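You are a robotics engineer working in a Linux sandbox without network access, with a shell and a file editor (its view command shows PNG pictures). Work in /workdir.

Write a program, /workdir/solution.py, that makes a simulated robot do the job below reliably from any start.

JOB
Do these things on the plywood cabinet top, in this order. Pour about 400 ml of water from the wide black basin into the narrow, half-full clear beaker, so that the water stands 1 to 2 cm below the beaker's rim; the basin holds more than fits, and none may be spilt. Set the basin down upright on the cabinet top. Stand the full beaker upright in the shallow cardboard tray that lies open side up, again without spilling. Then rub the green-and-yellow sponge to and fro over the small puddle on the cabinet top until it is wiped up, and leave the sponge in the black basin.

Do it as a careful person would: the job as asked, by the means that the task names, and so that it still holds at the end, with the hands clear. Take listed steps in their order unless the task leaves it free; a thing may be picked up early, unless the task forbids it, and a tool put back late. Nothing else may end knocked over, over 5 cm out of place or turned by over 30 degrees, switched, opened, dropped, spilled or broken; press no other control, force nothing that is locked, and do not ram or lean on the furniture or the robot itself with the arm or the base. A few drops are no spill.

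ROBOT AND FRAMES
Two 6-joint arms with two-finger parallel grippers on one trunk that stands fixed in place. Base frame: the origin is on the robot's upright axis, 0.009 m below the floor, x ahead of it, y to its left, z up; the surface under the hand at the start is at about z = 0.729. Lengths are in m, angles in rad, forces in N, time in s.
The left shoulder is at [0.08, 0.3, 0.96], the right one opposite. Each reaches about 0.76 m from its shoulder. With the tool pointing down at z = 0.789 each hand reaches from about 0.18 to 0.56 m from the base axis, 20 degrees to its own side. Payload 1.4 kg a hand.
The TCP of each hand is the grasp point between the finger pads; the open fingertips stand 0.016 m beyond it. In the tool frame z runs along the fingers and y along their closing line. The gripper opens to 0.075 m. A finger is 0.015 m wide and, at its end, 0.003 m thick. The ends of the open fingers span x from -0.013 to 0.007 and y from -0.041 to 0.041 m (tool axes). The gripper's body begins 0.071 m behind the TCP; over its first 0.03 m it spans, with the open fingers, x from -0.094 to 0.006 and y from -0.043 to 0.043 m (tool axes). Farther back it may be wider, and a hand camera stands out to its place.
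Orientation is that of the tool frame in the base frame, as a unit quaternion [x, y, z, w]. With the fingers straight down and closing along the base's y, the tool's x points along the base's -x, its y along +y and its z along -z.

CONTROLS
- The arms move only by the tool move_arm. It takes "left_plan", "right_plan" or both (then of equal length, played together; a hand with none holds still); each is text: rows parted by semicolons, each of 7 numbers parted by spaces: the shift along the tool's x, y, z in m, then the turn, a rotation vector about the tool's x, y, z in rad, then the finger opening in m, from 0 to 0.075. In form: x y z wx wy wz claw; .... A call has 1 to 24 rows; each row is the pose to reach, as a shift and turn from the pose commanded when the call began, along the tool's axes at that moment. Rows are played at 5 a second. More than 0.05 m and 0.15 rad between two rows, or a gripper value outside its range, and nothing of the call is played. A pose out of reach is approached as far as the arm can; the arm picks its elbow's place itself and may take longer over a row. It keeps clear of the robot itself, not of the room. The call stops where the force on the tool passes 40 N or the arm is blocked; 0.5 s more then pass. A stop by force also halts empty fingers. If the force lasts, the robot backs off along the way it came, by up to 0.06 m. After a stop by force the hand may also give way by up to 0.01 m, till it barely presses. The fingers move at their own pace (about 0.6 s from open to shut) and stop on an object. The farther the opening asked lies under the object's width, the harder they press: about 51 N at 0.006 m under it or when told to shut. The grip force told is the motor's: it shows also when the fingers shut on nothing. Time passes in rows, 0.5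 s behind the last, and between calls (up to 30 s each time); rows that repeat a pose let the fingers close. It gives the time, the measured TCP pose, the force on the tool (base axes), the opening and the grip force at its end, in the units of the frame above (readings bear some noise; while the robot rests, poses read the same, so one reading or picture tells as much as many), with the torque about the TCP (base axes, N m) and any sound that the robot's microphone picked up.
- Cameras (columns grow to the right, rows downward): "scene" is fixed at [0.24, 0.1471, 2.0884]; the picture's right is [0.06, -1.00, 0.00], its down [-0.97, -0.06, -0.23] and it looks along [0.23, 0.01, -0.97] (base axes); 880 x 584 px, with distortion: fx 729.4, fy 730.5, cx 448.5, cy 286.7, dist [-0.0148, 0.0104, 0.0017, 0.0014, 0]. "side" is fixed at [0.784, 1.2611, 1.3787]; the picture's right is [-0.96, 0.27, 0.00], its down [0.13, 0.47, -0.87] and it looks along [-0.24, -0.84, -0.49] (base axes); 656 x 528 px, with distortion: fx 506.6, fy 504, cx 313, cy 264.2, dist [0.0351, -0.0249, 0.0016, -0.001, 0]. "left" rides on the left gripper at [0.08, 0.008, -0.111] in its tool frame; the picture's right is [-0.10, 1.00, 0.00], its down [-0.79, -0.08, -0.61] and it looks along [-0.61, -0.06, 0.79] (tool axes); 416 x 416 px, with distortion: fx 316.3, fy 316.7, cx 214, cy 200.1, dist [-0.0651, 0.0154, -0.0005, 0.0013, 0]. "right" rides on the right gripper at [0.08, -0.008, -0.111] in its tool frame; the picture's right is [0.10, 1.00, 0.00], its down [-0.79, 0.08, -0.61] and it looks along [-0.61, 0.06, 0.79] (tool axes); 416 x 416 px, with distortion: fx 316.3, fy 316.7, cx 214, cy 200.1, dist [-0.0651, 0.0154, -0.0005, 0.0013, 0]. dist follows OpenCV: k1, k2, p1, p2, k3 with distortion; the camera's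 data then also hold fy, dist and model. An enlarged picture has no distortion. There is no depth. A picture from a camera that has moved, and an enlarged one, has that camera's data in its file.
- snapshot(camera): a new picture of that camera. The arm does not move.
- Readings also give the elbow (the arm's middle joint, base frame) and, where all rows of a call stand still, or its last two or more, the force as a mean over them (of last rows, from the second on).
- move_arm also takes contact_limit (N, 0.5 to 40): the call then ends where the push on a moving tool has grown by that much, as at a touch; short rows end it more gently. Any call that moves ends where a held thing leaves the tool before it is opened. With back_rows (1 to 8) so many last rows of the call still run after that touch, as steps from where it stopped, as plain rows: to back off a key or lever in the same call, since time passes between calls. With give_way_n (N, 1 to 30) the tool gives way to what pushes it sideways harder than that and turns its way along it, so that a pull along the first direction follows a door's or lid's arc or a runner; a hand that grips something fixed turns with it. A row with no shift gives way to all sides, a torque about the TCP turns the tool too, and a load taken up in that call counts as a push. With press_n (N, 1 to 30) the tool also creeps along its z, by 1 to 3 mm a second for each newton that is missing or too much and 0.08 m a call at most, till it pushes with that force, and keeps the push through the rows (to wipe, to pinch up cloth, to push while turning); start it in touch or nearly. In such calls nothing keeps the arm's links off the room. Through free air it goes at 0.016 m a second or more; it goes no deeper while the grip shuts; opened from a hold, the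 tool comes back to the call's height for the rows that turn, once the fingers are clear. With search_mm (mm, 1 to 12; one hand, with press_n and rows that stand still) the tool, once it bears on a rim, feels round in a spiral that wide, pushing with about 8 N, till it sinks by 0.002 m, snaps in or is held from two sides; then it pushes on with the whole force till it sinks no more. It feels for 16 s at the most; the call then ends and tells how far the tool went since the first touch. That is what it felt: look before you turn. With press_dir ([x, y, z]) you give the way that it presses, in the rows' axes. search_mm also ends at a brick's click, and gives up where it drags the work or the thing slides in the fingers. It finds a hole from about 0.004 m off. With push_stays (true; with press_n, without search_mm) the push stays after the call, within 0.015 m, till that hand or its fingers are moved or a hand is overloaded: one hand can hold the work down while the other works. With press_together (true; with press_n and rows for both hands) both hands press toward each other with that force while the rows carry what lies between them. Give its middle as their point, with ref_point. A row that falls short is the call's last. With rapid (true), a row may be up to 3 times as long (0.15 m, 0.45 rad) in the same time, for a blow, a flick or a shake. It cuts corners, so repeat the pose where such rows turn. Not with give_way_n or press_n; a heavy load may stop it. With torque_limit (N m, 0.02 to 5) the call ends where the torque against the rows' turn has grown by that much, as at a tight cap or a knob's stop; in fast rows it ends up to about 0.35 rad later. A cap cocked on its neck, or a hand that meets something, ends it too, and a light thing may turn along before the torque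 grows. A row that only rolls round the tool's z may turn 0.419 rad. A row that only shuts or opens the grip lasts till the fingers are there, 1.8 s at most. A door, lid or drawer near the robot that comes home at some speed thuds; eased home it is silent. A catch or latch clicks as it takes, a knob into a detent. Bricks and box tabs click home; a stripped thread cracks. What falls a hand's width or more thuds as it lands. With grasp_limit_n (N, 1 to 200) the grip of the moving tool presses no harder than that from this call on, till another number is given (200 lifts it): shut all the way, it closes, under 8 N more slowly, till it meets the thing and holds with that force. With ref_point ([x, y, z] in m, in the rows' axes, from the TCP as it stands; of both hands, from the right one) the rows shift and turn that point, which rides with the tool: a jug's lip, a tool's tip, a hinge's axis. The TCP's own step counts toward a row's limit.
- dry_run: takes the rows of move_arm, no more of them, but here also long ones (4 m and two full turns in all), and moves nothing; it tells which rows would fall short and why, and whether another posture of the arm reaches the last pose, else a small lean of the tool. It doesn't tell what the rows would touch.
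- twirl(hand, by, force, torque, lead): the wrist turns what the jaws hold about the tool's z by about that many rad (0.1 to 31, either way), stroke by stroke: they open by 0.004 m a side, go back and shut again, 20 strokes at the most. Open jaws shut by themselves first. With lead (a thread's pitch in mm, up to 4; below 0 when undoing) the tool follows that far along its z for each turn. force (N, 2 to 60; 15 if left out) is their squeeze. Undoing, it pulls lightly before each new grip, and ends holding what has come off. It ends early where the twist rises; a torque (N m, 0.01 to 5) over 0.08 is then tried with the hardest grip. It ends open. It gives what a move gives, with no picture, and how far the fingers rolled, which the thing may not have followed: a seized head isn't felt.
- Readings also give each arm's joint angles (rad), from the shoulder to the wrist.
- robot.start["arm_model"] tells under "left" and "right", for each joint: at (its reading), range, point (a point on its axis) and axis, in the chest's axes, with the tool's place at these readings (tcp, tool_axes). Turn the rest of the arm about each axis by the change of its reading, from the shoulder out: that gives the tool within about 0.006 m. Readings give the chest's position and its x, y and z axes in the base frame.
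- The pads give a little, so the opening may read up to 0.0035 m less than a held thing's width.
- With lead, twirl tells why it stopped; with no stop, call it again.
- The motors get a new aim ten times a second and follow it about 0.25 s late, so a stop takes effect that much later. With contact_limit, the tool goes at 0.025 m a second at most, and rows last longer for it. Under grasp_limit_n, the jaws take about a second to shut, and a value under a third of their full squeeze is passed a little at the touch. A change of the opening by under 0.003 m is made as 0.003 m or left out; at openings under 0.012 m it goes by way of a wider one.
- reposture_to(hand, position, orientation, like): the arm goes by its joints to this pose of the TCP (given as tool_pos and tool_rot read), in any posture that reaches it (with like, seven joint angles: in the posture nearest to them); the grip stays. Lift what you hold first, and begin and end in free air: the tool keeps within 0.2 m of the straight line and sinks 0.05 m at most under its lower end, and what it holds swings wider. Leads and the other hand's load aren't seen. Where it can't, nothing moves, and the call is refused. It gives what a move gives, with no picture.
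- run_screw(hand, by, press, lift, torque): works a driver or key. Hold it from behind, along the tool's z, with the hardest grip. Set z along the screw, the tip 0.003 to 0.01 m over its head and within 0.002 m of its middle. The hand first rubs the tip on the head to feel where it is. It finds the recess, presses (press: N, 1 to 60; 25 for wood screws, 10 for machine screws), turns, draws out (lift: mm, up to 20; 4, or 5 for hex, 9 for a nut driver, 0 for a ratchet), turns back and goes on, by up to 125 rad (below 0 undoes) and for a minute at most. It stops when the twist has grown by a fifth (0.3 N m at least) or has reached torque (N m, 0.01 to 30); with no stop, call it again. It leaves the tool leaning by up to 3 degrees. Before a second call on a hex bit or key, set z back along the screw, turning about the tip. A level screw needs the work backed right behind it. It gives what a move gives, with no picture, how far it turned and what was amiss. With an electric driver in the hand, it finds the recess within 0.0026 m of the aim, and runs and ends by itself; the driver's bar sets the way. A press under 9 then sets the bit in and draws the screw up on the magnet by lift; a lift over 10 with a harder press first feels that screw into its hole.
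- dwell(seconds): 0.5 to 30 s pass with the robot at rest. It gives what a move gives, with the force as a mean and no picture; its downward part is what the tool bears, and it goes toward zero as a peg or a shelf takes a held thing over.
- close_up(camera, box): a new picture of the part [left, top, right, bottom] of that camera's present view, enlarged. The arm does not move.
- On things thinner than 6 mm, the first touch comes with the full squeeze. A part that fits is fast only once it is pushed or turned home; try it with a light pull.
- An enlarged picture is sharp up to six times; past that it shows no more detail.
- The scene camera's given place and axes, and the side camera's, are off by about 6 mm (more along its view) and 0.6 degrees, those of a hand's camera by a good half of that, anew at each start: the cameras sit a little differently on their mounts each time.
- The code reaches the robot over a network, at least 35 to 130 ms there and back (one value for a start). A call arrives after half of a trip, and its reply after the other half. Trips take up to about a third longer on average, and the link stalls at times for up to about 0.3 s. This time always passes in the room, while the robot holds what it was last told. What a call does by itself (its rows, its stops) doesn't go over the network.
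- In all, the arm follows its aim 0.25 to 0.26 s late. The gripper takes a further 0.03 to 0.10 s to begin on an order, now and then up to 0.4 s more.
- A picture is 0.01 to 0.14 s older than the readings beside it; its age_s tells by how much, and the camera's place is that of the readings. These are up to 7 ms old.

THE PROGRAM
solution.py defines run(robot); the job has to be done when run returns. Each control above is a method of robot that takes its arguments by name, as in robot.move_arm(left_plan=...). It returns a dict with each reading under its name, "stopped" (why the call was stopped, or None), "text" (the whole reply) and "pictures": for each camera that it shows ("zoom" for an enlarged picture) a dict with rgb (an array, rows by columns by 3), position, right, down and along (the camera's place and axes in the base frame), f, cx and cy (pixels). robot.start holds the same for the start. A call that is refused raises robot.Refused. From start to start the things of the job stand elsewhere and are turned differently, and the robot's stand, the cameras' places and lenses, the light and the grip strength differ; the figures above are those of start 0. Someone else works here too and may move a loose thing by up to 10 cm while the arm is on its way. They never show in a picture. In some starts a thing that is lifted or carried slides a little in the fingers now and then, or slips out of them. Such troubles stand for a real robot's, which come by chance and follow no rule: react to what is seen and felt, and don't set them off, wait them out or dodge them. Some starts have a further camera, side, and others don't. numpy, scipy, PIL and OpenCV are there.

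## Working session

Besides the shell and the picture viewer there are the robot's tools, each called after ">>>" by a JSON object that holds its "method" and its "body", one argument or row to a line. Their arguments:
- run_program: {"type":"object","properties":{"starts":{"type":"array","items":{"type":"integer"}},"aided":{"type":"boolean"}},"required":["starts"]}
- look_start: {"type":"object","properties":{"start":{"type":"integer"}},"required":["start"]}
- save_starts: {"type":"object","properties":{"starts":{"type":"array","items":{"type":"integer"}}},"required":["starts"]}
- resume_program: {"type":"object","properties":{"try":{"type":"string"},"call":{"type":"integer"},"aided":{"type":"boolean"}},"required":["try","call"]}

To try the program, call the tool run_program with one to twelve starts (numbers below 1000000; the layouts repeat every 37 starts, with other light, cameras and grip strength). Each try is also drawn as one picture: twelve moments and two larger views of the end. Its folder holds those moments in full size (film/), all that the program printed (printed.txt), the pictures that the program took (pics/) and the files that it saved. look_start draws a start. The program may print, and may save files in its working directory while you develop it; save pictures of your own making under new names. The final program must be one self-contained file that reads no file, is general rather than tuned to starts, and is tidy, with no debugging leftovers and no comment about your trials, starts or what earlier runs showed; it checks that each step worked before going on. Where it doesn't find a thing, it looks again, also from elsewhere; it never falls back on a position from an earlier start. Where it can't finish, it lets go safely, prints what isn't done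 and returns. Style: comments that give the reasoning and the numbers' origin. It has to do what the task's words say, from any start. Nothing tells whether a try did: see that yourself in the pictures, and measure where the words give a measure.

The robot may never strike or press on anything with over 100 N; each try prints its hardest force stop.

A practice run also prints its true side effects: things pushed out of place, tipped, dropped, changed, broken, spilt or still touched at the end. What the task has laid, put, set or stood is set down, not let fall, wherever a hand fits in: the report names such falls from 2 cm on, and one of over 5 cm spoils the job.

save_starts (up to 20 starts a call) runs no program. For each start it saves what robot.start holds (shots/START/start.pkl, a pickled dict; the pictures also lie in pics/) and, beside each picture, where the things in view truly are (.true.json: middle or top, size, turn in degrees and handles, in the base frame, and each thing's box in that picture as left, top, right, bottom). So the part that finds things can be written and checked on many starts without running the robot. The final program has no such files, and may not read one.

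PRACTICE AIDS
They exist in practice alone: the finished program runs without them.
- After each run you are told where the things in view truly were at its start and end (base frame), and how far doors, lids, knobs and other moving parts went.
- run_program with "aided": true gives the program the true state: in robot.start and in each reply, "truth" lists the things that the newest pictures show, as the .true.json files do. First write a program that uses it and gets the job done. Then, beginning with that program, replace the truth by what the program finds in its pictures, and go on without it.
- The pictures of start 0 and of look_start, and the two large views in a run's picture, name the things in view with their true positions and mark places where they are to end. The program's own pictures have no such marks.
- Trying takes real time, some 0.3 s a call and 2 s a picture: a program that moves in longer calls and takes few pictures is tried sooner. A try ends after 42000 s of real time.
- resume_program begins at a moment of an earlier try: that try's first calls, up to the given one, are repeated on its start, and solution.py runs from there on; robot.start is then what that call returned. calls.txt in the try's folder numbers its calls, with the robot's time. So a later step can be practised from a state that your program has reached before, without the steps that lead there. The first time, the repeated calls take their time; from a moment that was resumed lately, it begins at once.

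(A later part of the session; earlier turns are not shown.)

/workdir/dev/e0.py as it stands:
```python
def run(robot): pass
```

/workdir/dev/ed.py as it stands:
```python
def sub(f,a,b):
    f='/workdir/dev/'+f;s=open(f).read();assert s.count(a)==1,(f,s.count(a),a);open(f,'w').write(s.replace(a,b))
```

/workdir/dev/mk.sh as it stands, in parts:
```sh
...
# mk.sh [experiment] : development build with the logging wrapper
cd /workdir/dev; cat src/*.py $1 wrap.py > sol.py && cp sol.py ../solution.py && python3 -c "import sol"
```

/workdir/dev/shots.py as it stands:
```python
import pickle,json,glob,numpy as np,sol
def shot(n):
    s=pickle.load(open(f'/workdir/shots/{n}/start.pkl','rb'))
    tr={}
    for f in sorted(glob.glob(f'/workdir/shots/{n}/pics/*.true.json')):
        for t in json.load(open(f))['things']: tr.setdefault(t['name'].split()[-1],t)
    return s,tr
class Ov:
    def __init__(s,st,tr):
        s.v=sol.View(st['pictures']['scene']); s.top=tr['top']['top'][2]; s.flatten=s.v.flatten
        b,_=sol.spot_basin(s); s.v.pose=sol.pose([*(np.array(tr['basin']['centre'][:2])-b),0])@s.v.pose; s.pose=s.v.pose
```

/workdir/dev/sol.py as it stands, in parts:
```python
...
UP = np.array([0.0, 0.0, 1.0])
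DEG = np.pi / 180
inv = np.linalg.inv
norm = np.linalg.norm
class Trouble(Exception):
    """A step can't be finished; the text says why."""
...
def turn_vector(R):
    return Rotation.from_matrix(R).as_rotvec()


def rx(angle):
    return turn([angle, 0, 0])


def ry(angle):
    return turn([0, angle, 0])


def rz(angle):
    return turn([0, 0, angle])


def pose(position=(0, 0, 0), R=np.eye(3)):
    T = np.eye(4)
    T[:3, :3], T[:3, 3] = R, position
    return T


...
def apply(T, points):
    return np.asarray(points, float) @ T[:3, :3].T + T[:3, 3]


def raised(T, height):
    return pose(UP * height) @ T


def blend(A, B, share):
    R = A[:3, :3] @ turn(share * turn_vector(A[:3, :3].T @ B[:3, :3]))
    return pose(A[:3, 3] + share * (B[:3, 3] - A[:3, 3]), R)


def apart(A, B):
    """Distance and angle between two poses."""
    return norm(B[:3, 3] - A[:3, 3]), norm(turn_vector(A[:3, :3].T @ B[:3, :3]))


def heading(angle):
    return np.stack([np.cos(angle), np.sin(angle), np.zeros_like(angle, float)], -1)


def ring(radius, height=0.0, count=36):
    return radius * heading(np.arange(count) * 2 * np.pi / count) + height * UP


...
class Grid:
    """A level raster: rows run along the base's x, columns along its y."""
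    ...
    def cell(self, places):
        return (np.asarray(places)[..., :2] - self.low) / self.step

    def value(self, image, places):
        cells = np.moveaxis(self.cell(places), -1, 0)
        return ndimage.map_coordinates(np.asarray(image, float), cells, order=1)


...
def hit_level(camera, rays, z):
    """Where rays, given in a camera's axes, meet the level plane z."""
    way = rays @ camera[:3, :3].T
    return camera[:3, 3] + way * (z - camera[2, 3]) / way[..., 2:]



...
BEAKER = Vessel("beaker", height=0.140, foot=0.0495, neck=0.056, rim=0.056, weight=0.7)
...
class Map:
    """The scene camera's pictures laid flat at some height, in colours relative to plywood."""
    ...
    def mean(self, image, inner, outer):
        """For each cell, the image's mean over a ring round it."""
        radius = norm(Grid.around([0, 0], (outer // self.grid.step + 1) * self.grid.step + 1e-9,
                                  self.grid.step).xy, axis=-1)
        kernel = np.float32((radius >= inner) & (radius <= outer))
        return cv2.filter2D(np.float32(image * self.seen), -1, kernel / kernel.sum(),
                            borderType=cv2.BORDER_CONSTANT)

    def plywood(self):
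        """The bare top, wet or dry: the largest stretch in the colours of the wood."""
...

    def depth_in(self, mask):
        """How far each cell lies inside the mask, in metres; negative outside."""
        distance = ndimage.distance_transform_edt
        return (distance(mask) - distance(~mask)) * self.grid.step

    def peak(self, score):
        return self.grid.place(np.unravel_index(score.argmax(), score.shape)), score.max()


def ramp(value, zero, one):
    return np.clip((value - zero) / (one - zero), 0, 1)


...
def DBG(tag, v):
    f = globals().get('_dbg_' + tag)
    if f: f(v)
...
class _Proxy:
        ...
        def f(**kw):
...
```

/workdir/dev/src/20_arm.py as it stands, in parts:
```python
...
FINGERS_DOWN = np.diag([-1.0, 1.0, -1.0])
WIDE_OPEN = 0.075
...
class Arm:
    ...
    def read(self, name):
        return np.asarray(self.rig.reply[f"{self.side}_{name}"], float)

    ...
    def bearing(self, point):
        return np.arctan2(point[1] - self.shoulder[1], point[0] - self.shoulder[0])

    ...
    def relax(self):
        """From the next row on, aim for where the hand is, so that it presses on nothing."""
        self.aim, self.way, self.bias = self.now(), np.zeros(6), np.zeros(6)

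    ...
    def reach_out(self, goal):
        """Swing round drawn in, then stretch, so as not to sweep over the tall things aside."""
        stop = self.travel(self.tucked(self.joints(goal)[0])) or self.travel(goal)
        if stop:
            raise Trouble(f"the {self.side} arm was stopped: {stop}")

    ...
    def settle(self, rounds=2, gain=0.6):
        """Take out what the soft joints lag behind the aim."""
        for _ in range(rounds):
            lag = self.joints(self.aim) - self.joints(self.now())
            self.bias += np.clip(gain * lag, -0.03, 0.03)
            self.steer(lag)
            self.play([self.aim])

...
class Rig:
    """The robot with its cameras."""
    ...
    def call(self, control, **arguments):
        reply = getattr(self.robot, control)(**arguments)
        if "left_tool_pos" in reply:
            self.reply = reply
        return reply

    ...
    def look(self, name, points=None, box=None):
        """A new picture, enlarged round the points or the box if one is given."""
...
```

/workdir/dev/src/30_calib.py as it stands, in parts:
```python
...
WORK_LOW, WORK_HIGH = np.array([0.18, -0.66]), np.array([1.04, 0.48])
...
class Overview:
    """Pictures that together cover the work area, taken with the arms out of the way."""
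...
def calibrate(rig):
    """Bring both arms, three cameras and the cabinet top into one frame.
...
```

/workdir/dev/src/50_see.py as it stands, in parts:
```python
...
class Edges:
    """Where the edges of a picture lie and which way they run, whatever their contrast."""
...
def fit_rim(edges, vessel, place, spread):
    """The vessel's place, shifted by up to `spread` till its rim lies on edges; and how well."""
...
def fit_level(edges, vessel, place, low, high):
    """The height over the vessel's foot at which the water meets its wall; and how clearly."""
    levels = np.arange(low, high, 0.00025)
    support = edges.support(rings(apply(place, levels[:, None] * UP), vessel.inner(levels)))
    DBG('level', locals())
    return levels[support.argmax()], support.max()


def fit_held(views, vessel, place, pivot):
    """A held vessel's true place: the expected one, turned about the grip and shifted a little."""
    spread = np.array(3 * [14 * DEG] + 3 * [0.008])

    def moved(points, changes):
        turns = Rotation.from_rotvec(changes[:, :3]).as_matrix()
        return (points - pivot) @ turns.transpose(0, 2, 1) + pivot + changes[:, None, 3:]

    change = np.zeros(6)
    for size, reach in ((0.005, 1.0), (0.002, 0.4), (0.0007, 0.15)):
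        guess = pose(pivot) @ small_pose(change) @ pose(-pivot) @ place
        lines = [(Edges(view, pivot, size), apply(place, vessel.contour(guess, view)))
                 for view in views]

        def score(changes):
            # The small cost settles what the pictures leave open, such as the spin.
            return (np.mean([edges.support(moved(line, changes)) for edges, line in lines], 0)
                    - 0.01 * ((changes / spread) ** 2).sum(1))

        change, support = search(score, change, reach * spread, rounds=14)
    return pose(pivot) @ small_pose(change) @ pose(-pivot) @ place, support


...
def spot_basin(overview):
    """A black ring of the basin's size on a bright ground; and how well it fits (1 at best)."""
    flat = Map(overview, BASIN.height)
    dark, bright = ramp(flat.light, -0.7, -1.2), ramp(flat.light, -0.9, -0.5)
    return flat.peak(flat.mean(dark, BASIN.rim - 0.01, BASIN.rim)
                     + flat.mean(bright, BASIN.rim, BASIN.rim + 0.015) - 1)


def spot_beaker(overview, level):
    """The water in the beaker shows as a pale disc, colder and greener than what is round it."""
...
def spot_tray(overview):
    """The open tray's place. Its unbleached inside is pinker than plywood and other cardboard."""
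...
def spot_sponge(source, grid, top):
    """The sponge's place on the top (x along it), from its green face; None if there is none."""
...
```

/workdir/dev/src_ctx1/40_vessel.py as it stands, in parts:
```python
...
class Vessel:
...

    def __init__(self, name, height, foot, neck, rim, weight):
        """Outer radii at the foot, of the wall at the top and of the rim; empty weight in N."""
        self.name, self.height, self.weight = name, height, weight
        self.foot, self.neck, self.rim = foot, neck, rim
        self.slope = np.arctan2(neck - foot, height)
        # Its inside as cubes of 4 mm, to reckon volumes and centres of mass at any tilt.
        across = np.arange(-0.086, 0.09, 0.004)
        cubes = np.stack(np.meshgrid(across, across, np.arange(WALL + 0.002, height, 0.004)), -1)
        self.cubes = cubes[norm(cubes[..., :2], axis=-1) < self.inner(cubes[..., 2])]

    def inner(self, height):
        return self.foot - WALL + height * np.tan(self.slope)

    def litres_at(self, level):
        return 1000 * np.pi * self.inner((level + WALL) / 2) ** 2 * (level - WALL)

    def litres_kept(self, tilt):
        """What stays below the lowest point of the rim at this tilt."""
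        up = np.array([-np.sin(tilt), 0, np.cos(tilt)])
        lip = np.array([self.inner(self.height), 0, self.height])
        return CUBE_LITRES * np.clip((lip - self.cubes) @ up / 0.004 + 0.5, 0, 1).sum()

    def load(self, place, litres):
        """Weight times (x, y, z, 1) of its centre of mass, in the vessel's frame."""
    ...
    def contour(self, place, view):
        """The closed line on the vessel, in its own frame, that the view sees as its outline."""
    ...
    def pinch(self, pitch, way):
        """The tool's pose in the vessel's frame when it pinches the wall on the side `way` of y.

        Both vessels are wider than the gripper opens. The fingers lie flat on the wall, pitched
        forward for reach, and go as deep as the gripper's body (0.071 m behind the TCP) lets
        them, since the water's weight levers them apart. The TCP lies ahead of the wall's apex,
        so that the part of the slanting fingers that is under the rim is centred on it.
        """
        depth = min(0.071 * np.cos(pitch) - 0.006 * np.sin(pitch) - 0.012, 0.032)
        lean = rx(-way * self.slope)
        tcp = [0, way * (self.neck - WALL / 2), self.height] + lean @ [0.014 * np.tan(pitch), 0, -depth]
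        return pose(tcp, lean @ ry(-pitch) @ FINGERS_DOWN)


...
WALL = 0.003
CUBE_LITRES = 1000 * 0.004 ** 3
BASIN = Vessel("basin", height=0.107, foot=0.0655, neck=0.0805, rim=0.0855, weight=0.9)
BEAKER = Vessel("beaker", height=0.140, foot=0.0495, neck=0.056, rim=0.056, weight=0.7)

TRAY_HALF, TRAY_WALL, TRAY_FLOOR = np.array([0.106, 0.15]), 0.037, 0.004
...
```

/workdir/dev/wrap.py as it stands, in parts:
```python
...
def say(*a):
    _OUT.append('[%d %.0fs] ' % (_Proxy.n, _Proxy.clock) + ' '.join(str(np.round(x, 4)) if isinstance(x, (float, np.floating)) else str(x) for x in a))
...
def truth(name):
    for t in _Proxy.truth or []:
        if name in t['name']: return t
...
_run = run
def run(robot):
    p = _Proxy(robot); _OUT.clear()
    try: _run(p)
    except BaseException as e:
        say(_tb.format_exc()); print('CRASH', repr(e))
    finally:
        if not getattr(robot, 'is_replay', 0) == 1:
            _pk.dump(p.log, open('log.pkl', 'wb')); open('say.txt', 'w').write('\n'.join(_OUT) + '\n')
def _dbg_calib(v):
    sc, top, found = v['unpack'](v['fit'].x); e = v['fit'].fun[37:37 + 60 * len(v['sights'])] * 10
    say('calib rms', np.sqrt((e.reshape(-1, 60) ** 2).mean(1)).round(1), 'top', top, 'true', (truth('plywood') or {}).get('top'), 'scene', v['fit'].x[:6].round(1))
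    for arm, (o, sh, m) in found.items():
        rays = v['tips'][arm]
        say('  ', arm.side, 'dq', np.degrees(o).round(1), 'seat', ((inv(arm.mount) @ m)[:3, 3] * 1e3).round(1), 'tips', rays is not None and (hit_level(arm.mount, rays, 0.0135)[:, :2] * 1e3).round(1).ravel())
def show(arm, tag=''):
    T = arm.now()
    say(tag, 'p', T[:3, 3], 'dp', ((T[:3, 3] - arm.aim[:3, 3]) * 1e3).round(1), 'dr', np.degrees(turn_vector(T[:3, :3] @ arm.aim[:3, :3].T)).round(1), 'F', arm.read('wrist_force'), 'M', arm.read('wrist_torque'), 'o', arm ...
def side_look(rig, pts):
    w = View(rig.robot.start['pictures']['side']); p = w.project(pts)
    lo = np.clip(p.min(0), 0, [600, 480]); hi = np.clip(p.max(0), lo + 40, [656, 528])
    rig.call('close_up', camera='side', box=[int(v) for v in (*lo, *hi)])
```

View /workdir/dev/sh0.png

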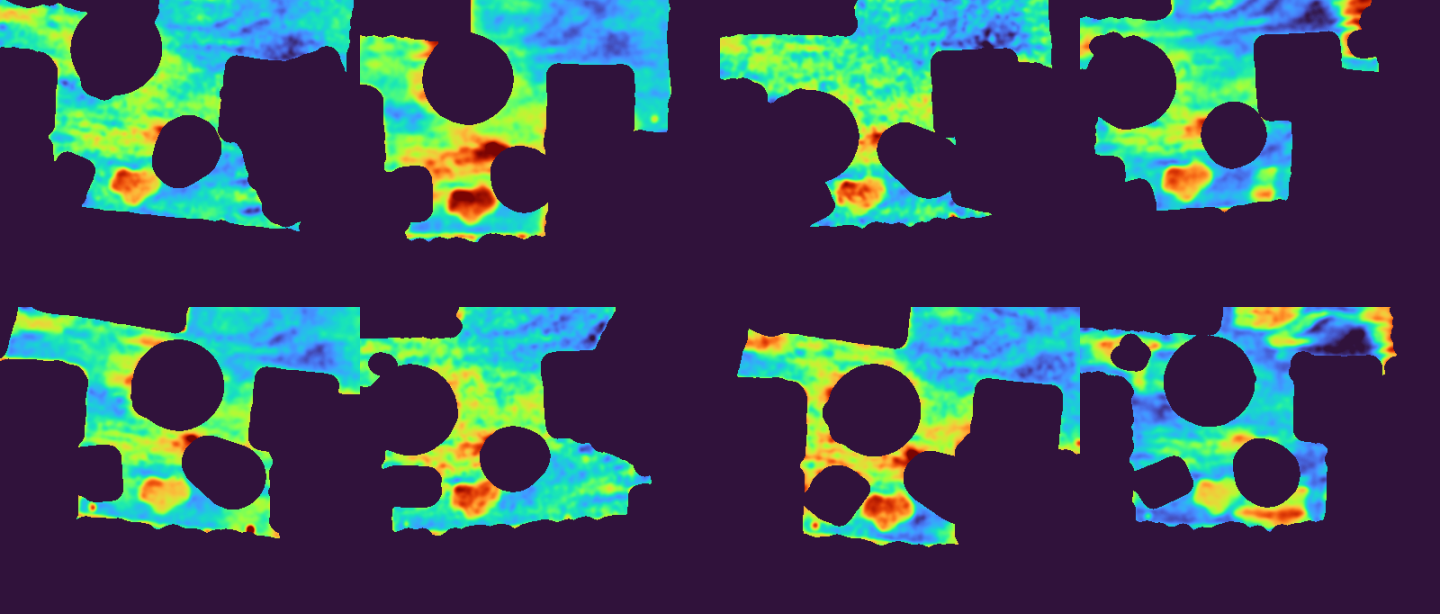

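```bash
cd /workdir/dev; cat >> src/50_see.py <<'EOF'


def closed_edge(flat, middle):
    """The outline round `middle` along which the wood turns brighter; and how much of it does."""
    radii = np.arange(0.01, 0.085, 0.0015)
    points = middle + (ring(1.0, count=72)[:, None] * radii[:, None])[..., :2]
    tone = flat.grid.value(flat.light + 0.6 * flat.warm, points)       # the grain cancels in this
    step = ramp(ndimage.convolve1d(tone, [1, 0, 0, 0, -1], mode="nearest"), 0.015, 0.06)
    total = np.tile(step, (2, 1))       # twice round, so that the path closes
    for ray in range(1, len(total)):
        total[ray] += ndimage.maximum_filter1d(total[ray - 1], 5)
    path = [total[-1].argmax()]
    for row in total[-2::-1]:
        low = max(path[-1] - 2, 0)
        path.append(low + row[low:path[-1] + 3].argmax())
    rays, path = np.arange(36, 108) % 72, path[::-1][36:108]
    return points[rays, path], step[rays, path].mean()


def spot_puddle(flat, bare):
    """The outline of the likeliest puddle on the bare top; and how clear it is (about 1).

    Wet wood is a little darker, colder and greener. Shadows are only darker, and stains in the
    wood have no sharp outline.
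    """
    wet = -(3 * flat.light + 8 * flat.warm + 42 * flat.pink) * bare
    inner, outer = (flat.mean(wet, *span) / (flat.mean(bare, *span) + 1e-3)
                    for span in ((0, 0.035), (0.06, 0.09)))
    score, found = (inner - outer) * (flat.mean(bare, 0, 0.035) > 0.7), []
    for _ in range(5):
        middle, contrast = flat.peak(score)
        outline, sharp = closed_edge(flat, middle)
        found.append((outline, min(contrast, 1) * sharp ** 2))
        score[norm(flat.grid.xy - middle, axis=-1) < 0.06] = 0
    DBG('puddle', locals())
    return max(found, key=lambda entry: entry[1])
EOF
python3 - <<'EOF'
from ed import sub
sub('src/50_see.py','''    def depth_in(self, mask):''','''    def hull(self, points):
        """The cells within the convex hull of these points."""
        corners = cv2.convexHull(np.int32(np.round(self.grid.cell(points))[:, ::-1]))
        return cv2.fillConvexPoly(np.zeros(self.seen.shape, np.uint8), corners, 1) > 0

    def behind(self, camera, points):
        """The cells that a thing with these corners hides from the camera."""
        return self.hull(hit_level(camera, apply(inv(camera), points), self.z))

    def depth_in(self, mask):''')
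EOF
./mk.sh e0.py; python3 - <<'EOF'
from shots import *
from sol import *
out=[];F=[]
sol._dbg_puddle=lambda v:F.append(v['found'])
for n in range(40):
    st,tr=shot(n); ov=Ov(st,tr); C=pose(tr['top']['top'],rz((tr['top']['yaw']+90)*DEG)); c=apply(C,[-.267,-.18,0])[:2]
    m=Map(ov,0); K=pose([*tr['beaker']['centre'][:2],ov.top])
    o,s=spot_puddle(m,m.depth_in(m.plywood()&~m.behind(ov.pose,BEAKER.outline(K)))>0.008)
    out.append('%.0f:%.2f/%.2f'%(norm((o.max(0)+o.min(0))/2-c)*1e3,s,sorted(f[1] for f in F[-1])[-2]))
print(*out)
EOF
```

```text
18:0.93/0.19 21:0.93/0.12 24:1.00/0.26 21:0.97/0.30 20:0.97/0.35 18:0.96/0.33 24:0.95/0.22 23:0.81/0.24 20:0.89/0.17 19:0.95/0.20 18:0.87/0.23 18:0.95/0.24 21:0.87/0.45 19:0.84/0.43 25:0.67/0.48 18:0.74/0.37 16:0.86/0.52 656:0.73/0.70 24:0.95/0.35 24:0.93/0.36 25:0.92/0.50 15:0.94/0.24 25:0.90/0.26 21:0.88/0.59 21:0.83/0.37 14:0.94/0.28 19:0.86/0.45 16:0.87/0.52 19:0.98/0.53 18:0.94/0.24 26:0.53/0.30 18:0.95/0.31 19:0.89/0.67 22:0.64/0.15 18:0.88/0.21 20:0.80/0.30 24:0.84/0.25 19:0.91/0.19 23:0.95/0.14 22:0.97/0.21
```

```bash
cd /workdir/dev; python3 - <<'EOF'
from ed import sub
f='src/50_see.py'
sub(f,'def closed_edge(flat, middle):','def closed_edge(flat, bare, middle):')
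sub(f,'closed_edge(flat, middle)\n','closed_edge(flat, bare, middle)\n')
sub(f,'''    total = np.tile(step''','''    step = np.where(flat.grid.value(bare, points) > 0.5, step, 0.25)       # out of sight
    total = np.tile(step''')
sub(f,'''def fit_held(views, vessel, place, pivot):
    """A held vessel's true place: the expected one, turned about the grip and shifted a little."""
''','''def fit_held(views, vessel, place, pivot):
    """A held vessel's true place: the expected one, turned about the grip and shifted a little."""
    rims = [ring(vessel.rim, vessel.height, 72)] if vessel is BEAKER else []    # seen through it
''')
sub(f,'''        lines = [(Edges(view, pivot, size), apply(place, vessel.contour(guess, view)))
                 for view in views]
''','''        lines = [(edges, apply(place, line)) for edges in [Edges(view, pivot, size) for view in views]
                 for line in [vessel.contour(guess, edges.view)] + rims]
''')
f='src/40_vessel.py'
sub(f,"tcp = [0, way * (self.neck - WALL / 2), self.height]","tcp = [0, way * (self.neck - WALL), self.height]")
sub(f,'''    def litres_kept(self, tilt):
        """What stays below the lowest point of the rim at this tilt."""
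        up = np.array([-np.sin(tilt), 0, np.cos(tilt)])
        lip = np.array([self.inner(self.height), 0, self.height])
        return CUBE_LITRES * np.clip((lip - self.cubes) @ up / 0.004 + 0.5, 0, 1).sum()
''','''    def litres_kept(self, tilt):
        return np.interp(tilt, self.tilts, self.kept)

    def brim_tilt(self, litres):
        """The tilt at which so much water reaches the lip."""
        return np.interp(-litres, -self.kept, self.tilts)
''')
sub(f,'''
    def inner(self, height):''','''        # What stays below the lowest point of the rim, tilt by tilt.
        self.tilts = np.arange(0, 84, 2) * DEG
        ups = np.array([-np.sin(self.tilts), 0 * self.tilts, np.cos(self.tilts)])
        below = ([self.inner(height), 0, height] - self.cubes) @ ups
        self.kept = CUBE_LITRES * np.clip(below / 0.004 + 0.5, 0, 1).sum(0)

    def inner(self, height):''')
EOF
cat > src/60_hold.py <<'EOF'


# ------------------------------------------------------------------ carrying

PINCH_OPEN = 0.045


def clearance(balls, others):
    return (norm(balls[:, None, :3] - others[:, :3], axis=-1) - balls[:, 3:] - others[:, 3]).min()


def merit(margin, gap, enough=0.02):
    """Rates a plan by its joint margin and clearance, each up to plenty; below 0 it won't do."""
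    margin, gap = min((margin - 0.03) / 0.25, 1), min(gap / enough, 1)
    return min(margin, gap) * 2 if min(margin, gap) < 0 else np.sqrt(margin * gap)


def best_of(rated, what):
    score, plan = max(rated, key=lambda entry: entry[0], default=(-1, None))
    DBG('best', locals())
    if score < 0:
        raise Trouble(f"there is no way to {what}")
    return plan


class Hold:
    """A vessel pinched by its wall. Its moves are given as places of the vessel."""

    def __init__(self, arm, vessel, place, grip, litres):
        self.arm, self.vessel, self.origin = arm, vessel, place
        self.grip, self.litres = grip, litres

    def aim(self):
        return self.arm.aim @ inv(self.grip)

    def now(self):
        return self.arm.now() @ inv(self.grip)

    def firm(self):
        """The wall reads as 4 to 6 mm, empty fingers as 0."""
        return 0.0012 < self.arm.read("opening") < 0.015

    def play(self, places, litres=None):
        litres = [self.litres] * len(places) if litres is None else litres
        loads = [inv(self.grip) @ self.vessel.load(*state) for state in zip(places, litres)]
        stop = self.arm.play([place @ self.grip for place in places], load=loads)
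        self.litres = litres[-1]
        if not self.firm():
            raise Trouble(f"the {self.vessel.name} has slipped out of the fingers")
        if stop:
            raise Trouble(f"the arm with the {self.vessel.name} was stopped: {stop}")

    def move(self, *goals):
        """Each leg starts and ends softly, at about 0.1 m/s^2: the water leans by half a degree."""
        for goal in goals:
            start = self.aim()
            sweep = norm(self.vessel.outline(goal) - self.vessel.outline(start), axis=1).max()
            rows = int(np.clip(5 * np.pi * np.sqrt(sweep / 0.2), 3, 24))
            shares = (1 - np.cos(np.pi * np.arange(1, rows + 1) / rows)) / 2
            self.play([blend(start, goal, share) for share in shares])

    def sagged(self, share):
        """The grip once the pads have given way, by 7 degrees for each N m of the load."""
        torque = self.vessel.load(np.eye(4), self.litres)[3] * self.grip[1, 3]
        return pose(self.grip[:3, 3], rx(-share * 7 * DEG * torque) @ self.grip[:3, :3])

    def lift(self, height):
        """Take up the weight while the vessel still stands, so that it doesn't swing or drag."""
        self.grip, start = self.sagged(1), self.arm.aim
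        goal = raised(self.origin, 0.004) @ self.grip
        self.arm.play([blend(start, goal, share) for share in np.linspace(0, 1, 9)[1:]],
                      load=inv(self.grip) @ self.vessel.load(self.origin, self.litres))
        self.move(raised(self.origin, height))

    def measure(self, *cameras):
        """See how the vessel really lies in the fingers. Returns how far its outline was off."""
        expected, tool = self.now(), self.arm.now()
        views = [self.arm.rig.look(name, self.vessel.outline(expected, 0.03)) for name in cameras]
        place, support = fit_held(views, self.vessel, expected, tool[:3, 3])
        DBG('held', locals())
        if support < 0.3:
            return 0.0
        self.grip = inv(place) @ tool
        return norm(self.vessel.outline(place) - self.vessel.outline(expected), axis=1).max()

    def go_to(self, place, *cameras):
        """Bring the vessel to a place, and correct by sight for any slide in the fingers."""
        self.move(place)
        for _ in range(3):
            slid = self.measure(*cameras)
            self.move(place)
            if slid < 0.006:
                break
        self.arm.settle(1)

    def set_down(self, place):
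        """Lower it till it stands, hand its weight over, and draw the fingers out upward."""
        arm = self.arm
        self.move(raised(place, 0.004), raised(place, -0.002))
        self.grip, start = self.sagged(-1), arm.aim
        goal = raised(place, -0.004) @ self.grip
        arm.play([blend(start, goal, share) for share in np.linspace(0, 1, 11)[1:]], load=np.zeros(4))
        DBG('down', locals())
        arm.relax()
        arm.grip(0.014)
        arm.grip(PINCH_OPEN)
        arm.move(raised(arm.aim, 0.08), step=0.015, ease=True)


# ------------------------------------------------------------------- pouring

# Water that leaves the lip slowly clings to the outer wall and runs down past the beaker. So the
# basin is tipped briskly and back again, and the depth of each such dip sets the amount.
DIP_RATE, BACK_RATE, DIP_ROWS, SHY_OF_BRIM = 2.4 * DEG, 4 * DEG, 3, 8 * DEG
# Flow over a round lip grows with the square of the head, and so of the litres above the lip.
WEIR = 3.5


def pouring_place(beaker, way, lip, tilt, back=0.0):
    """The basin, tilted toward the azimuth `way`, with the point `lip` of its rim lowest.

    That point lies just past the beaker's middle (or `back` from there), as low as leaves 8 mm
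    between the basin's wall and the beaker's rim.
    """
    inside, lean = BEAKER.rim + 0.004, tilt + BASIN.slope
    over = min((inside * np.cos(lean) + 0.004) / np.sin(lean), BASIN.height * np.cos(lean) + 0.012)
    return (pose(beaker[:3, 3], rz(way))
            @ pose([inside - BEAKER.rim - back, 0, BEAKER.height + over + back / 2], ry(tilt))
            @ pose([-BASIN.rim, 0, -BASIN.height], rz(-lip)))


def beside(beaker, way, lip):
    """The basin upright, a hand's width from the beaker, turned as for pouring."""
    return pose(beaker[:3, 3] - 0.19 * heading(way) + 0.09 * UP, rz(way - lip))


def drain(litres, tilts):
    """The litres in the basin after each row of 0.2 s."""
    left = []
    for start, end in zip(tilts[:-1], tilts[1:]):
        for tilt in np.linspace(start, end, 11)[1:]:
            litres -= 0.02 * WEIR * max(litres - BASIN.litres_kept(tilt), 0) ** 2
        left.append(litres)
    return left


def plan_dip(litres, wanted, start):
    """The tilts, row by row from `start` on, that pour the wanted litres."""
    end = BASIN.brim_tilt(litres - wanted) - SHY_OF_BRIM
    for deepest in np.arange(end + SHY_OF_BRIM, 84 * DEG, 0.1 * DEG):
        tilts = np.r_[np.linspace(start, deepest, int((deepest - start) / DIP_RATE) + 2),
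                      [deepest] * (DIP_ROWS - 1),
                      np.linspace(deepest, end, int((deepest - end) / BACK_RATE) + 2)]
        if litres - drain(litres, tilts)[-1] >= wanted:
            return tilts
    raise Trouble("the basin holds too little water")
EOF
cat > src/70_job.py <<'EOF'


# ----------------------------------------------------------------------- job

# The middle of the 1 to 2 cm asked for, and the range in which no more is poured.
FULL_LEVEL, FULL_ENOUGH = BEAKER.height - 0.0155, BEAKER.height - 0.0183


class Job:
    """The steps of the job. Each begins by looking, so that it can be taken again."""

    def __init__(self, robot):
        self.rig = Rig(robot)
        self.hold = None
        self.beaker_level = BEAKER.height / 2

    # ---- finding things

    def seek(self, what, spot):
        """What `spot` finds in the newest overview, or in another, or with the hands' cameras."""
        for by_hand in (None, False, True):
            if by_hand is not None:
                self.overview = Overview(self.rig, by_hand)
            found = spot(self.overview)
            if found is not None:
                return found
        raise Trouble(f"the {what} is not to be seen")

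    def find_vessel(self, vessel):
        """Where it stands and how high the water is in it."""
        def spot(overview):
            middle, fit = (spot_basin(overview) if vessel is BASIN
                           else spot_beaker(overview, self.beaker_level))
            rough = pose([*middle, self.rig.top])
            views = [self.rig.look("scene", vessel.outline(rough, 0.025))] + overview.tiles
            for view in views if fit > 0.3 else []:
                edges = Edges(view, apply(rough, vessel.height * UP))
                place, support = fit_rim(edges, vessel, rough, [0.02, 0.02, 0])
                if support > 0.4:
                    level, clear = fit_level(edges, vessel, place, *vessel.levels)
                    DBG('vessel', locals())
                    return place, level
            return None
        return self.seek(vessel.name, spot)

    def stands_at(self, vessel, place, *cameras):
        """The vessel's place from a new look; someone may have moved it meanwhile."""
        for name in cameras:
            edges = Edges(self.rig.look(name, vessel.outline(place, 0.025)),
                          apply(place, vessel.height * UP))
            found, support = fit_rim(edges, vessel, place, [0.012, 0.012, 0 if name == "scene" else 0.005])
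            DBG('stands', locals())
            if support > 0.42:
                return found
        raise Trouble(f"the {vessel.name} is no longer where it was")

    def find_tray(self):
        def spot(overview):
            place, fit = spot_tray(overview)
            DBG('tray', locals())
            return place if fit > 0.45 else None
        return self.seek("tray", spot)

    def find_sponge(self):
        grid = Grid(WORK_LOW, WORK_HIGH, 0.001)
        return self.seek("sponge", lambda overview: spot_sponge(overview, grid, self.rig.top))

    def find_puddle(self):
        def spot(overview):
            flat = Map(overview, 0, step=0.0015)
            wood = flat.plywood() & ~flat.behind(self.rig.scene_pose, BEAKER.outline(self.beaker))
            outline, clear = spot_puddle(flat, flat.depth_in(wood) > 0.005)
            return outline if clear > 0.35 else None
        return self.seek("puddle", spot)

    # ---- vessels

    def pinch_places(self, arm, place, grip, other, other_place):
        """The vessel's frame spun to each side from which the arm might pinch it, rated."""
        for angle in np.arange(-80, 81, 8) * DEG:
            spun = pose(place[:3, 3], rz(arm.bearing(place[:3, 3]) + angle))
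            tools = spun @ grip, raised(spun @ grip, 0.07)
            yield (merit(arm.margin(*tools), other.gap(other_place, arm.balls(*tools)))
                   * (1 - 0.05 * abs(angle))), spun

    def take(self, arm, vessel, place, grip, litres):
        arm.claw = PINCH_OPEN
        arm.reach_out(raised(place @ grip, 0.07))
        arm.settle(1)
        place = self.stands_at(vessel, place, "scene", arm.side)
        stop = arm.move(place @ grip, step=0.012, ease=True)
        if stop or apart(arm.now(), arm.aim)[0] > 0.018:
            raise Trouble(f"the fingers didn't get down round the {vessel.name}'s wall")
        arm.settle()
        DBG('at', locals())
        arm.grip(0.016)
        arm.grip(0.0)
        DBG('at', locals())
        hold = Hold(arm, vessel, place, grip, litres)
        if not hold.firm():
            raise Trouble(f"the fingers missed the {vessel.name}")
        self.hold = hold
        hold.lift(0.025)
        return hold

    def put(self, place, *cameras):
        self.hold.go_to(raised(place, 0.02), *cameras)
        self.hold.set_down(place)
        self.hold = None

    # ---- step 1: pour

    def plan_pour(self, arm, litres, spot):
        """The grip, the basin's frame as it stands and as it is set down, the way and the lip."""
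        first = BASIN.brim_tilt(litres) - SHY_OF_BRIM
        tilts = np.linspace(first, BASIN.brim_tilt(litres - 0.42) + 9 * DEG, 3)
        plans = []
        for pitch in np.arange(40, 66, 5) * DEG:
            grip = BASIN.pinch(pitch, arm.sign)
            pours = []
            for way in arm.bearing(self.beaker[:3, 3]) - arm.sign * np.arange(30, 151, 10) * DEG:
                for lip in -arm.sign * np.arange(90, 136, 15) * DEG:
                    places = [beside(self.beaker, way, lip)] + [
                        pouring_place(self.beaker, way, lip, tilt) for tilt in tilts]
                    tools = [place @ grip for place in places]
                    gap = min([BEAKER.gap(self.beaker, arm.balls(*tools))] + [
                        BEAKER.gap(self.beaker, BASIN.balls(blend(end, places[0], share)))
                        for end in (self.basin, spot) for share in (0.4, 0.7)])
                    detour = apart(self.basin, places[0])[0]
                    pours.append((merit(arm.margin(*tools) - 0.1, gap) * (1 - 0.3 * detour), (way, lip)))
            parts = [max(rated, key=lambda entry: entry[0]) for rated in (
                self.pinch_places(arm, self.basin, grip, BEAKER, self.beaker),
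                self.pinch_places(arm, spot, grip, BEAKER, self.beaker), pours)]
            # Steeper fingers reach deeper down the wall, flatter ones farther out.
            plans.append((min(part[0] for part in parts) * (1.5 - pitch),
                          (grip, parts[0][1], parts[1][1], *parts[2][1])))
        return best_of(plans, "pick up the basin and pour from it")

    def plan_watch(self, eye, way, busy):
        """A pose in which the free hand's camera sees the beaker, above its own fingertips."""
        rated = []
        for side in np.array([-70, -50, -30, 0, 30, 50, 70]) * DEG:
            for spin in np.arange(-90, 91, 15) * DEG:
                for distance in (0.36, 0.42):
                    R = rz(way + np.pi + side) @ ry(35 * DEG) @ np.eye(3)[[2, 0, 1]] @ rz(spin)
                    camera = pose(apply(self.beaker, 0.13 * UP) - distance * R[:, 2], R @ rx(-13 * DEG))
                    tool = camera @ inv(eye.mount)
                    balls = eye.balls(tool)
                    gap = min(clearance(balls, busy), (balls[:, 2] - balls[:, 3]).min() - self.rig.top - 0.04)
                    rated.append((merit(eye.margin(tool), gap, 0.06)
                                  * (1 + 0.1 * abs(side) - 0.05 * abs(spin)), tool))
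        return best_of(rated, "watch the beaker")

    def read_level(self, eye, low):
        """The water's height in the beaker, measured from the rim in the same picture."""
        for name in (eye.side, eye.side, "scene"):
            edges = Edges(self.rig.look(name, BEAKER.outline(self.beaker, 0.02)),
                          apply(self.beaker, BEAKER.height * UP))
            place, support = fit_rim(edges, BEAKER, self.beaker, [0.01, 0.01, 0.008])
            level, clear = fit_level(edges, BEAKER, place, low, BEAKER.levels[1])
            DBG('read', locals())
            if support > 0.42 and clear > 0.35:
                return level
            self.rig.call("dwell", seconds=1.5)
        raise Trouble("the beaker's rim and water don't show where they were")

    def basin_spot(self, arm):
        """Bare wood near the basin's place, clear of the later work, where a hand reaches into it."""
        flat = Map(self.overview, 0)
        unseen = flat.behind(self.rig.scene_pose, BASIN.outline(self.basin, 0.012))
        nearest = ndimage.distance_transform_edt(unseen, return_indices=True)[1]

        def away(point):
            return norm(flat.grid.xy - point[:2], axis=-1)

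        wood = flat.plywood()[tuple(nearest)] | (away(self.basin[:3, 3]) < BASIN.foot + 0.006)
        room = flat.depth_in(wood) - BASIN.foot
        cost = (0.3 * away(self.basin[:3, 3]) + (room < 0) + 5 * np.maximum(0.015 - room, 0)
                + 2 * np.maximum(away(arm.shoulder) - 0.61, 0)
                + 3 * np.maximum(0.2 - away(self.beaker[:3, 3]), 0)
                + 3 * np.maximum(0.19 - away(self.find_sponge()[:3, 3]), 0)
                + 5 * np.maximum(0.19 - away(self.find_puddle().mean(0)), 0))
        return pose([*flat.peak(-cost)[0], self.rig.top])

    def pour(self):
        """pouring the water and setting the basin down"""
        rig, arm, eye = self.rig, self.rig.left, self.rig.right
        self.overview = Overview(rig)
        self.basin, depth = self.find_vessel(BASIN)
        self.beaker, self.beaker_level = self.find_vessel(BEAKER)
        if self.beaker_level > FULL_ENOUGH:
            return
        litres = BASIN.litres_at(depth)
        grip, origin, spot, way, lip = self.plan_pour(arm, litres, self.basin_spot(arm))
        places = [pouring_place(self.beaker, way, lip, tilt * DEG) for tilt in (25, 45, 65)]
        watch = self.plan_watch(eye, way, np.concatenate(
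            [arm.balls(place @ grip) for place in places] + [BASIN.balls(place) for place in places]))
        DBG('plan', locals())

        hold = self.take(arm, BASIN, origin, grip, litres)
        hold.go_to(raised(origin, 0.04), "scene")
        eye.claw = WIDE_OPEN
        eye.reach_out(watch)
        self.beaker = self.stands_at(BEAKER, self.beaker, "scene", eye.side)
        hold.move(beside(self.beaker, way, lip))
        tilt = BASIN.brim_tilt(litres) - SHY_OF_BRIM
        hold.retreat = [pouring_place(self.beaker, way, lip, tilt - 5 * DEG, back=0.03), hold.aim()]
        hold.go_to(hold.retreat[0], "scene", eye.side)
        self.fill(hold, eye, way, lip, tilt)
        hold.move(*hold.retreat, raised(spot, 0.045))
        hold.retreat = []
        self.put(spot, "scene", eye.side)

    def fill(self, hold, eye, way, lip, tilt):
        for _ in range(7):
            hold.go_to(pouring_place(self.beaker, way, lip, tilt), "scene", eye.side)
            before = self.read_level(eye, self.beaker_level - 0.008)
            missing = BEAKER.litres_at(FULL_LEVEL) - BEAKER.litres_at(before)
            # The first dip stops well short, and shows how much the basin really holds.
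            wanted = 0.62 * missing if missing > 0.22 else missing
            tilts = plan_dip(hold.litres, wanted, tilt)
            guesses = hold.litres + np.linspace(-0.15, 0.15, 61)
            hold.play([pouring_place(self.beaker, way, lip, tilt) for tilt in tilts[1:]],
                      drain(hold.litres, tilts))
            self.rig.call("dwell", seconds=2.5)      # for the waves to die down
            self.beaker_level = self.read_level(eye, before - 0.002)
            poured = BEAKER.litres_at(self.beaker_level) - BEAKER.litres_at(before)
            misfits = [abs(guess - drain(guess, tilts)[-1] - max(poured, 0.003)) for guess in guesses]
            DBG('dip', locals())
            hold.litres = guesses[np.argmin(misfits)] - poured
            if self.beaker_level > FULL_ENOUGH:
                return
            tilt = min(tilts[-1], BASIN.brim_tilt(hold.litres) - SHY_OF_BRIM)
        raise Trouble("the beaker doesn't fill")

    # ---- step 2: the beaker into the tray

    def tray_spots(self, tray):
        """Places on the tray's floor, rated: clear of its walls, and where the cabinet bears it."""
        flat = Map(self.overview, 0)
        borne = flat.depth_in(flat.hull(flat.grid.xy[flat.plywood()]))
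        for x in np.linspace(-0.03, 0.03, 5):
            for y in np.linspace(-0.075, 0.075, 9):
                place = tray @ pose([x, y, 0])
                room = (TRAY_HALF - np.abs([x, y])).min() - BEAKER.foot
                inside = flat.grid.value(borne, place[None, :2, 3])[0]
                yield ramp(room, 0, 0.05) * ramp(inside, -0.01, 0.07) - 0.1 * np.hypot(x, y), place

    def stand_beaker(self):
        """standing the beaker in the tray"""
        arm = self.rig.right
        self.overview = Overview(self.rig)
        self.basin, _ = self.find_vessel(BASIN)
        self.beaker, level = self.find_vessel(BEAKER)
        tray = self.find_tray()
        if (np.abs(apply(inv(tray), self.beaker[:3, 3])[:2]) < TRAY_HALF - BEAKER.foot + 0.01).all():
            return
        spots = sorted(self.tray_spots(tray), key=lambda entry: -entry[0])[:25]
        plans = []
        for pitch in np.arange(30, 61, 5) * DEG:
            grip = BEAKER.pinch(pitch, arm.sign)
            start = max(self.pinch_places(arm, self.beaker, grip, BASIN, self.basin), key=lambda e: e[0])
            end = max(((score * max(rating, 0.01), spun) for rating, spot in spots
                       for score, spun in self.pinch_places(arm, spot, grip, BASIN, self.basin)),
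                      key=lambda e: e[0])
            plans.append((min(start[0], end[0]) * (1.5 - pitch), (grip, start[1], end[1])))
        grip, origin, spot = best_of(plans, "carry the beaker to the tray")
        DBG('plan', locals())
        hold = self.take(arm, BEAKER, origin, grip, BEAKER.litres_at(self.beaker_level))
        over = TRAY_WALL + 0.03
        hold.go_to(raised(origin, over), "scene", arm.side)
        hold.move(raised(spot, over))
        self.put(spot, "scene", arm.side)
EOF
python3 - <<'EOF'
from ed import sub
f='src/40_vessel.py'
sub(f,'rim, weight):\n        """Outer radii at the foot, of the wall at the top and of the rim; empty weight in N."""\n        self.name, self.height, self.weight = name, height, weight','rim, weight, levels):\n        """Outer radii at foot, top of the wall and rim; empty weight; range of water levels."""\n        self.name, self.height, self.weight, self.levels = name, height, weight, levels')
sub(f,'weight=0.9)','weight=1.1,\n               levels=(0.015, 0.085))')
sub(f,'weight=0.7)','weight=0.9,\n                levels=(0.055, 0.135))')
open('dbg.py','w').write('''
def mm(x): return (np.asarray(x) * 1e3).round(1)
def terr(name, place, h):
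    t = truth(name); return t and ('err', mm(apply(place, h / 2 * UP) - t['centre']), 'tilt', round(np.arccos(min(place[2, 2], 1)) / DEG, 1).item(), t.get('tilt'))
def _dbg_best(v): say('best', v['what'], round(v['score'], 2))
def _dbg_held(v): s = v['self']; say('held', round(v['support'], 2), 'rot', (turn_vector((inv(v['expected']) @ v['place'])[:3, :3]) / DEG).round(1), 'shift', mm((inv(v['place']) @ v['tool'] - s.grip)[:3, 3]), 'lag', mm((s.arm.now() - s.arm.aim)[:3, 3]), 'o', s.arm.read('opening'), terr(s.vessel.name, v['place'], s.vessel.height))
def _dbg_vessel(v): say('found', v['vessel'].name, v['place'][:2, 3], 'fit', round(v['fit'], 2), round(v['support'], 2), 'level', mm(v['level']), round(v['clear'], 2), terr(v['vessel'].name, v['place'], v['vessel'].height))
def _dbg_stands(v): say('stands', v['vessel'].name, v['name'], round(v['support'], 2), mm((v['found'] - v['place'])[:3, 3]))
def _dbg_read(v): say('level', v['name'], mm(v['level']), round(v['support'], 2), round(v['clear'], 2), mm((v['place'] - v['self'].beaker)[:3, 3]))
def _dbg_tray(v): say('tray', v['place'][:2, 3], round(v['fit'], 2), truth('hollow') and mm(v['place'][:2, 3] - truth('hollow')['top'][:2]))
def _dbg_puddle(v): say('puddle', [(o.mean(0).round(2).tolist(), round(float(s), 2)) for o, s in sorted(v['found'], key=lambda e: -e[1])[:2]])
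def lag(arm): T = arm.now(); return 'lag', mm((T - arm.aim)[:3, 3]), (turn_vector(T[:3, :3] @ arm.aim[:3, :3].T) / DEG).round(1), 'o', arm.read('opening'), 'F', arm.read('wrist_force')
def _dbg_at(v): say('at', *lag(v['arm']))
def _dbg_down(v): say('down', *lag(v['arm']))
def _dbg_plan(v): say('plan pitch', round(np.arcsin(v['grip'][0, 2]) / DEG), 'yaws', [round(np.arctan2(v[k][1, 0], v[k][0, 0]) / DEG) for k in ('origin', 'spot')], 'spot', v['spot'][:2, 3], [round(v[k] / DEG) for k in ('way', 'lip') if k in v])
def _dbg_dip(v): say('DIP litres', round(v['guesses'][30], 3), 'wanted', round(v['wanted'], 3), 'poured', round(v['poured'], 3), 'infer', round(v['guesses'][np.argmin(v['misfits'])], 3), 'tilts', (v['tilts'][[0, v['tilts'].argmax(), -1]] / DEG).round(1), len(v['tilts']))
''')
open('e6.py','w').write('''
def run(robot):
    job = Job(robot); calibrate(job.rig); job.pour(); job.stand_beaker()
    rig = job.rig; arm = rig.left
    job.overview = Overview(rig); job.beaker, _ = job.find_vessel(BEAKER); S = job.find_sponge(); o = job.find_puddle()
    T = max((pose(S[:3, 3] + 0.026 * UP, S[:3, :3] @ rz(a) @ FINGERS_DOWN) for a in (0, np.pi)), key=arm.margin)
    arm.claw = WIDE_OPEN; arm.reach_out(raised(T, 0.13)); arm.move(raised(T, 0.05)); arm.settle(); rig.look('left'); rig.look('scene', S[:3, 3] + ring(0.1))
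    arm.move(T, step=0.01, ease=True); arm.settle(1); say(*lag(arm))
    for w in (0.05, 0.04, 0.03): arm.grip(w); say(w, *lag(arm), arm.read('grip_force'))
    rig.look('left'); arm.move(raised(T, 0.04), step=0.01); rig.look('left'); say(*lag(arm))
    c = (o.min(0) + o.max(0)) / 2; W = pose([*c, T[2, 3]], FINGERS_DOWN); pts = W[:3, 3] + ring(0.12)
    for k in range(3):
        arm.move(raised(W, 0.04)); arm.settle(1); arm.move(W, step=0.01); say('touch', *lag(arm))
        if k == 0: side_look(rig, np.r_[pts, pts + 0.1 * UP])
        arm.move(*[pose([0, y, 0]) @ raised(W, -0.01) for y in (0.05, -0.05, 0)], step=0.02); say('wiped', *lag(arm), truth('sponge'))
        if k == 0: side_look(rig, np.r_[pts, pts + 0.1 * UP])
        arm.move(raised(W, 0.05), pose([0, 0.22, 0.1]) @ W); rig.look('scene', pts)
''')
EOF
sed -i 's/cat src\/\*.py $1 wrap.py/cat src\/*.py $1 wrap.py dbg.py/' mk.sh; ./mk.sh e6.py
```

```text
(no output)
```

>>> {"method": "run_program", "body": {
  "starts": [19],
  "aided": true
}}

```text
start 19: the program ran to its end; ended at 268 s after 198 calls; force stops 0; side effects: sponge is still touched; picture: runs/011_start19/film.png
truly, at the start (base frame, m): black plastic basin middle [0.686, 0.126, 0.781], turned -115.0 degrees; milky plastic beaker middle [0.529, -0.079, 0.797], turned 28.0 degrees; plywood cabinet top top [0.728, 0.196, 0.727], turned -90.0 degrees; hollow top [0.595, -0.356, 0.731], turned -15.0 degrees; sponge middle [0.447, 0.178, 0.744]; left side wall middle [0.483, -0.327, 0.747], turned to 82.4 degrees (shut 90.0, open 0.0); near end wall middle [0.352, 0.364, 0.738], turned to -8.5 degrees (shut 90.0, open 0.0); near left corner tab middle [0.362, 0.238, 0.738], turned to 0.0 degrees (shut 92.0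, open 0.0); near end wall middle [0.351, 0.361, 0.733], turned to 0.0 degrees (shut 90.0, open 0.0); near left corner tab middle [0.363, 0.236, 0.733], turned to -0.0 degrees (shut 92.0, open 0.0); near end wall middle [0.352, 0.362, 0.731], turned to 0.0 degrees (shut 90.0, open 0.0); near left corner tab middle [0.361, 0.236, 0.731], turned to -0.0 degrees (shut 92.0, open 0.0); near left corner tab middle [0.358, 0.239, 0.728], turned to 0.0 degrees (shut 92.0, open 0.0); near end wall middle [0.349, 0.365, 0.728], turned to 0.0 degrees (shut 90.0, open 0.0); left side wall middle [0.528, 0.246, 0.738], turned to -8.5 degrees (shut 90.0, open 0.0); flat tray blank middle [0.521, 0.373, 0.735], turned 93.0 degrees
truly, at the end (base frame, m): black plastic basin middle [0.639, 0.14, 0.781], turned -117.0 degrees; milky plastic beaker middle [0.599, -0.338, 0.801], turned -14.0 degrees; plywood cabinet top top [0.728, 0.196, 0.727], turned -90.0 degrees; hollow top [0.596, -0.356, 0.731], turned -15.0 degrees; sponge middle [0.443, 0.249, 0.838]; left side wall middle [0.528, 0.246, 0.738], turned to -8.5 degrees (shut 90.0, open 0.0); near left corner tab middle [0.362, 0.238, 0.738], turned to 0.0 degrees (shut 92.0, open 0.0); near left corner tab middle [0.363, 0.236, 0.733], turned to -0.0 degrees (shut 92.0, open 0.0); left side wall middle [0.529, 0.245, 0.733], turned to -0.0 degrees (shut 90.0, open 0.0); left side wall middle [0.524, 0.245, 0.728], turned to -0.0 degrees (shut 90.0, open 0.0); left side wall middle [0.528, 0.242, 0.731], turned to -0.0 degrees (shut 90.0, open 0.0); near end wall middle [0.352, 0.364, 0.738], turned to -8.5 degrees (shut 90.0, open 0.0); flat tray blank middle [0.521, 0.373, 0.735], turned 93.0 degrees; near end wall middle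 [0.351, 0.361, 0.733], turned to 0.0 degrees (shut 90.0, open 0.0); far left corner tab middle [0.69, 0.258, 0.747], turned to -46.0 degrees (shut 92.0, open 0.0); far left corner tab middle [0.694, 0.251, 0.731], turned to -0.0 degrees (shut 92.0, open 0.0)
truly, parts that move: left side wall turns from 90 (shut) to 0 (open) degrees: 82.4 at the start, 82.4 to 82.4 on the way, 82.4 at the end; near end wall turns from 90 (shut) to 0 (open) degrees: -8.5 at the start, -8.5 to -8.5 on the way, -8.5 at the end; near left corner tab turns from 92 (shut) to 0 (open) degrees: 0 at the start, 0 to 0 on the way, 0 at the end; near end wall turns from 90 (shut) to 0 (open) degrees: 0 at the start, 0 to 0 on the way, 0 at the end; near left corner tab turns from 92 (shut) to 0 (open) degrees: -0 at the start, -0 to -0 on the way, -0 at the end; near end wall turns from 90 (shut) to 0 (open) degrees: 0 at the start, 0 to 0 on the way, 0 at the end; near left corner tab turns from 92 (shut) to 0 (open) degrees: -0 at the start, -0 to -0 on the way, -0 at the end; near left corner tab turns from 92 (shut) to 0 (open) degrees: 0 at the start, 0 to 0 on the way, 0 at the end
```

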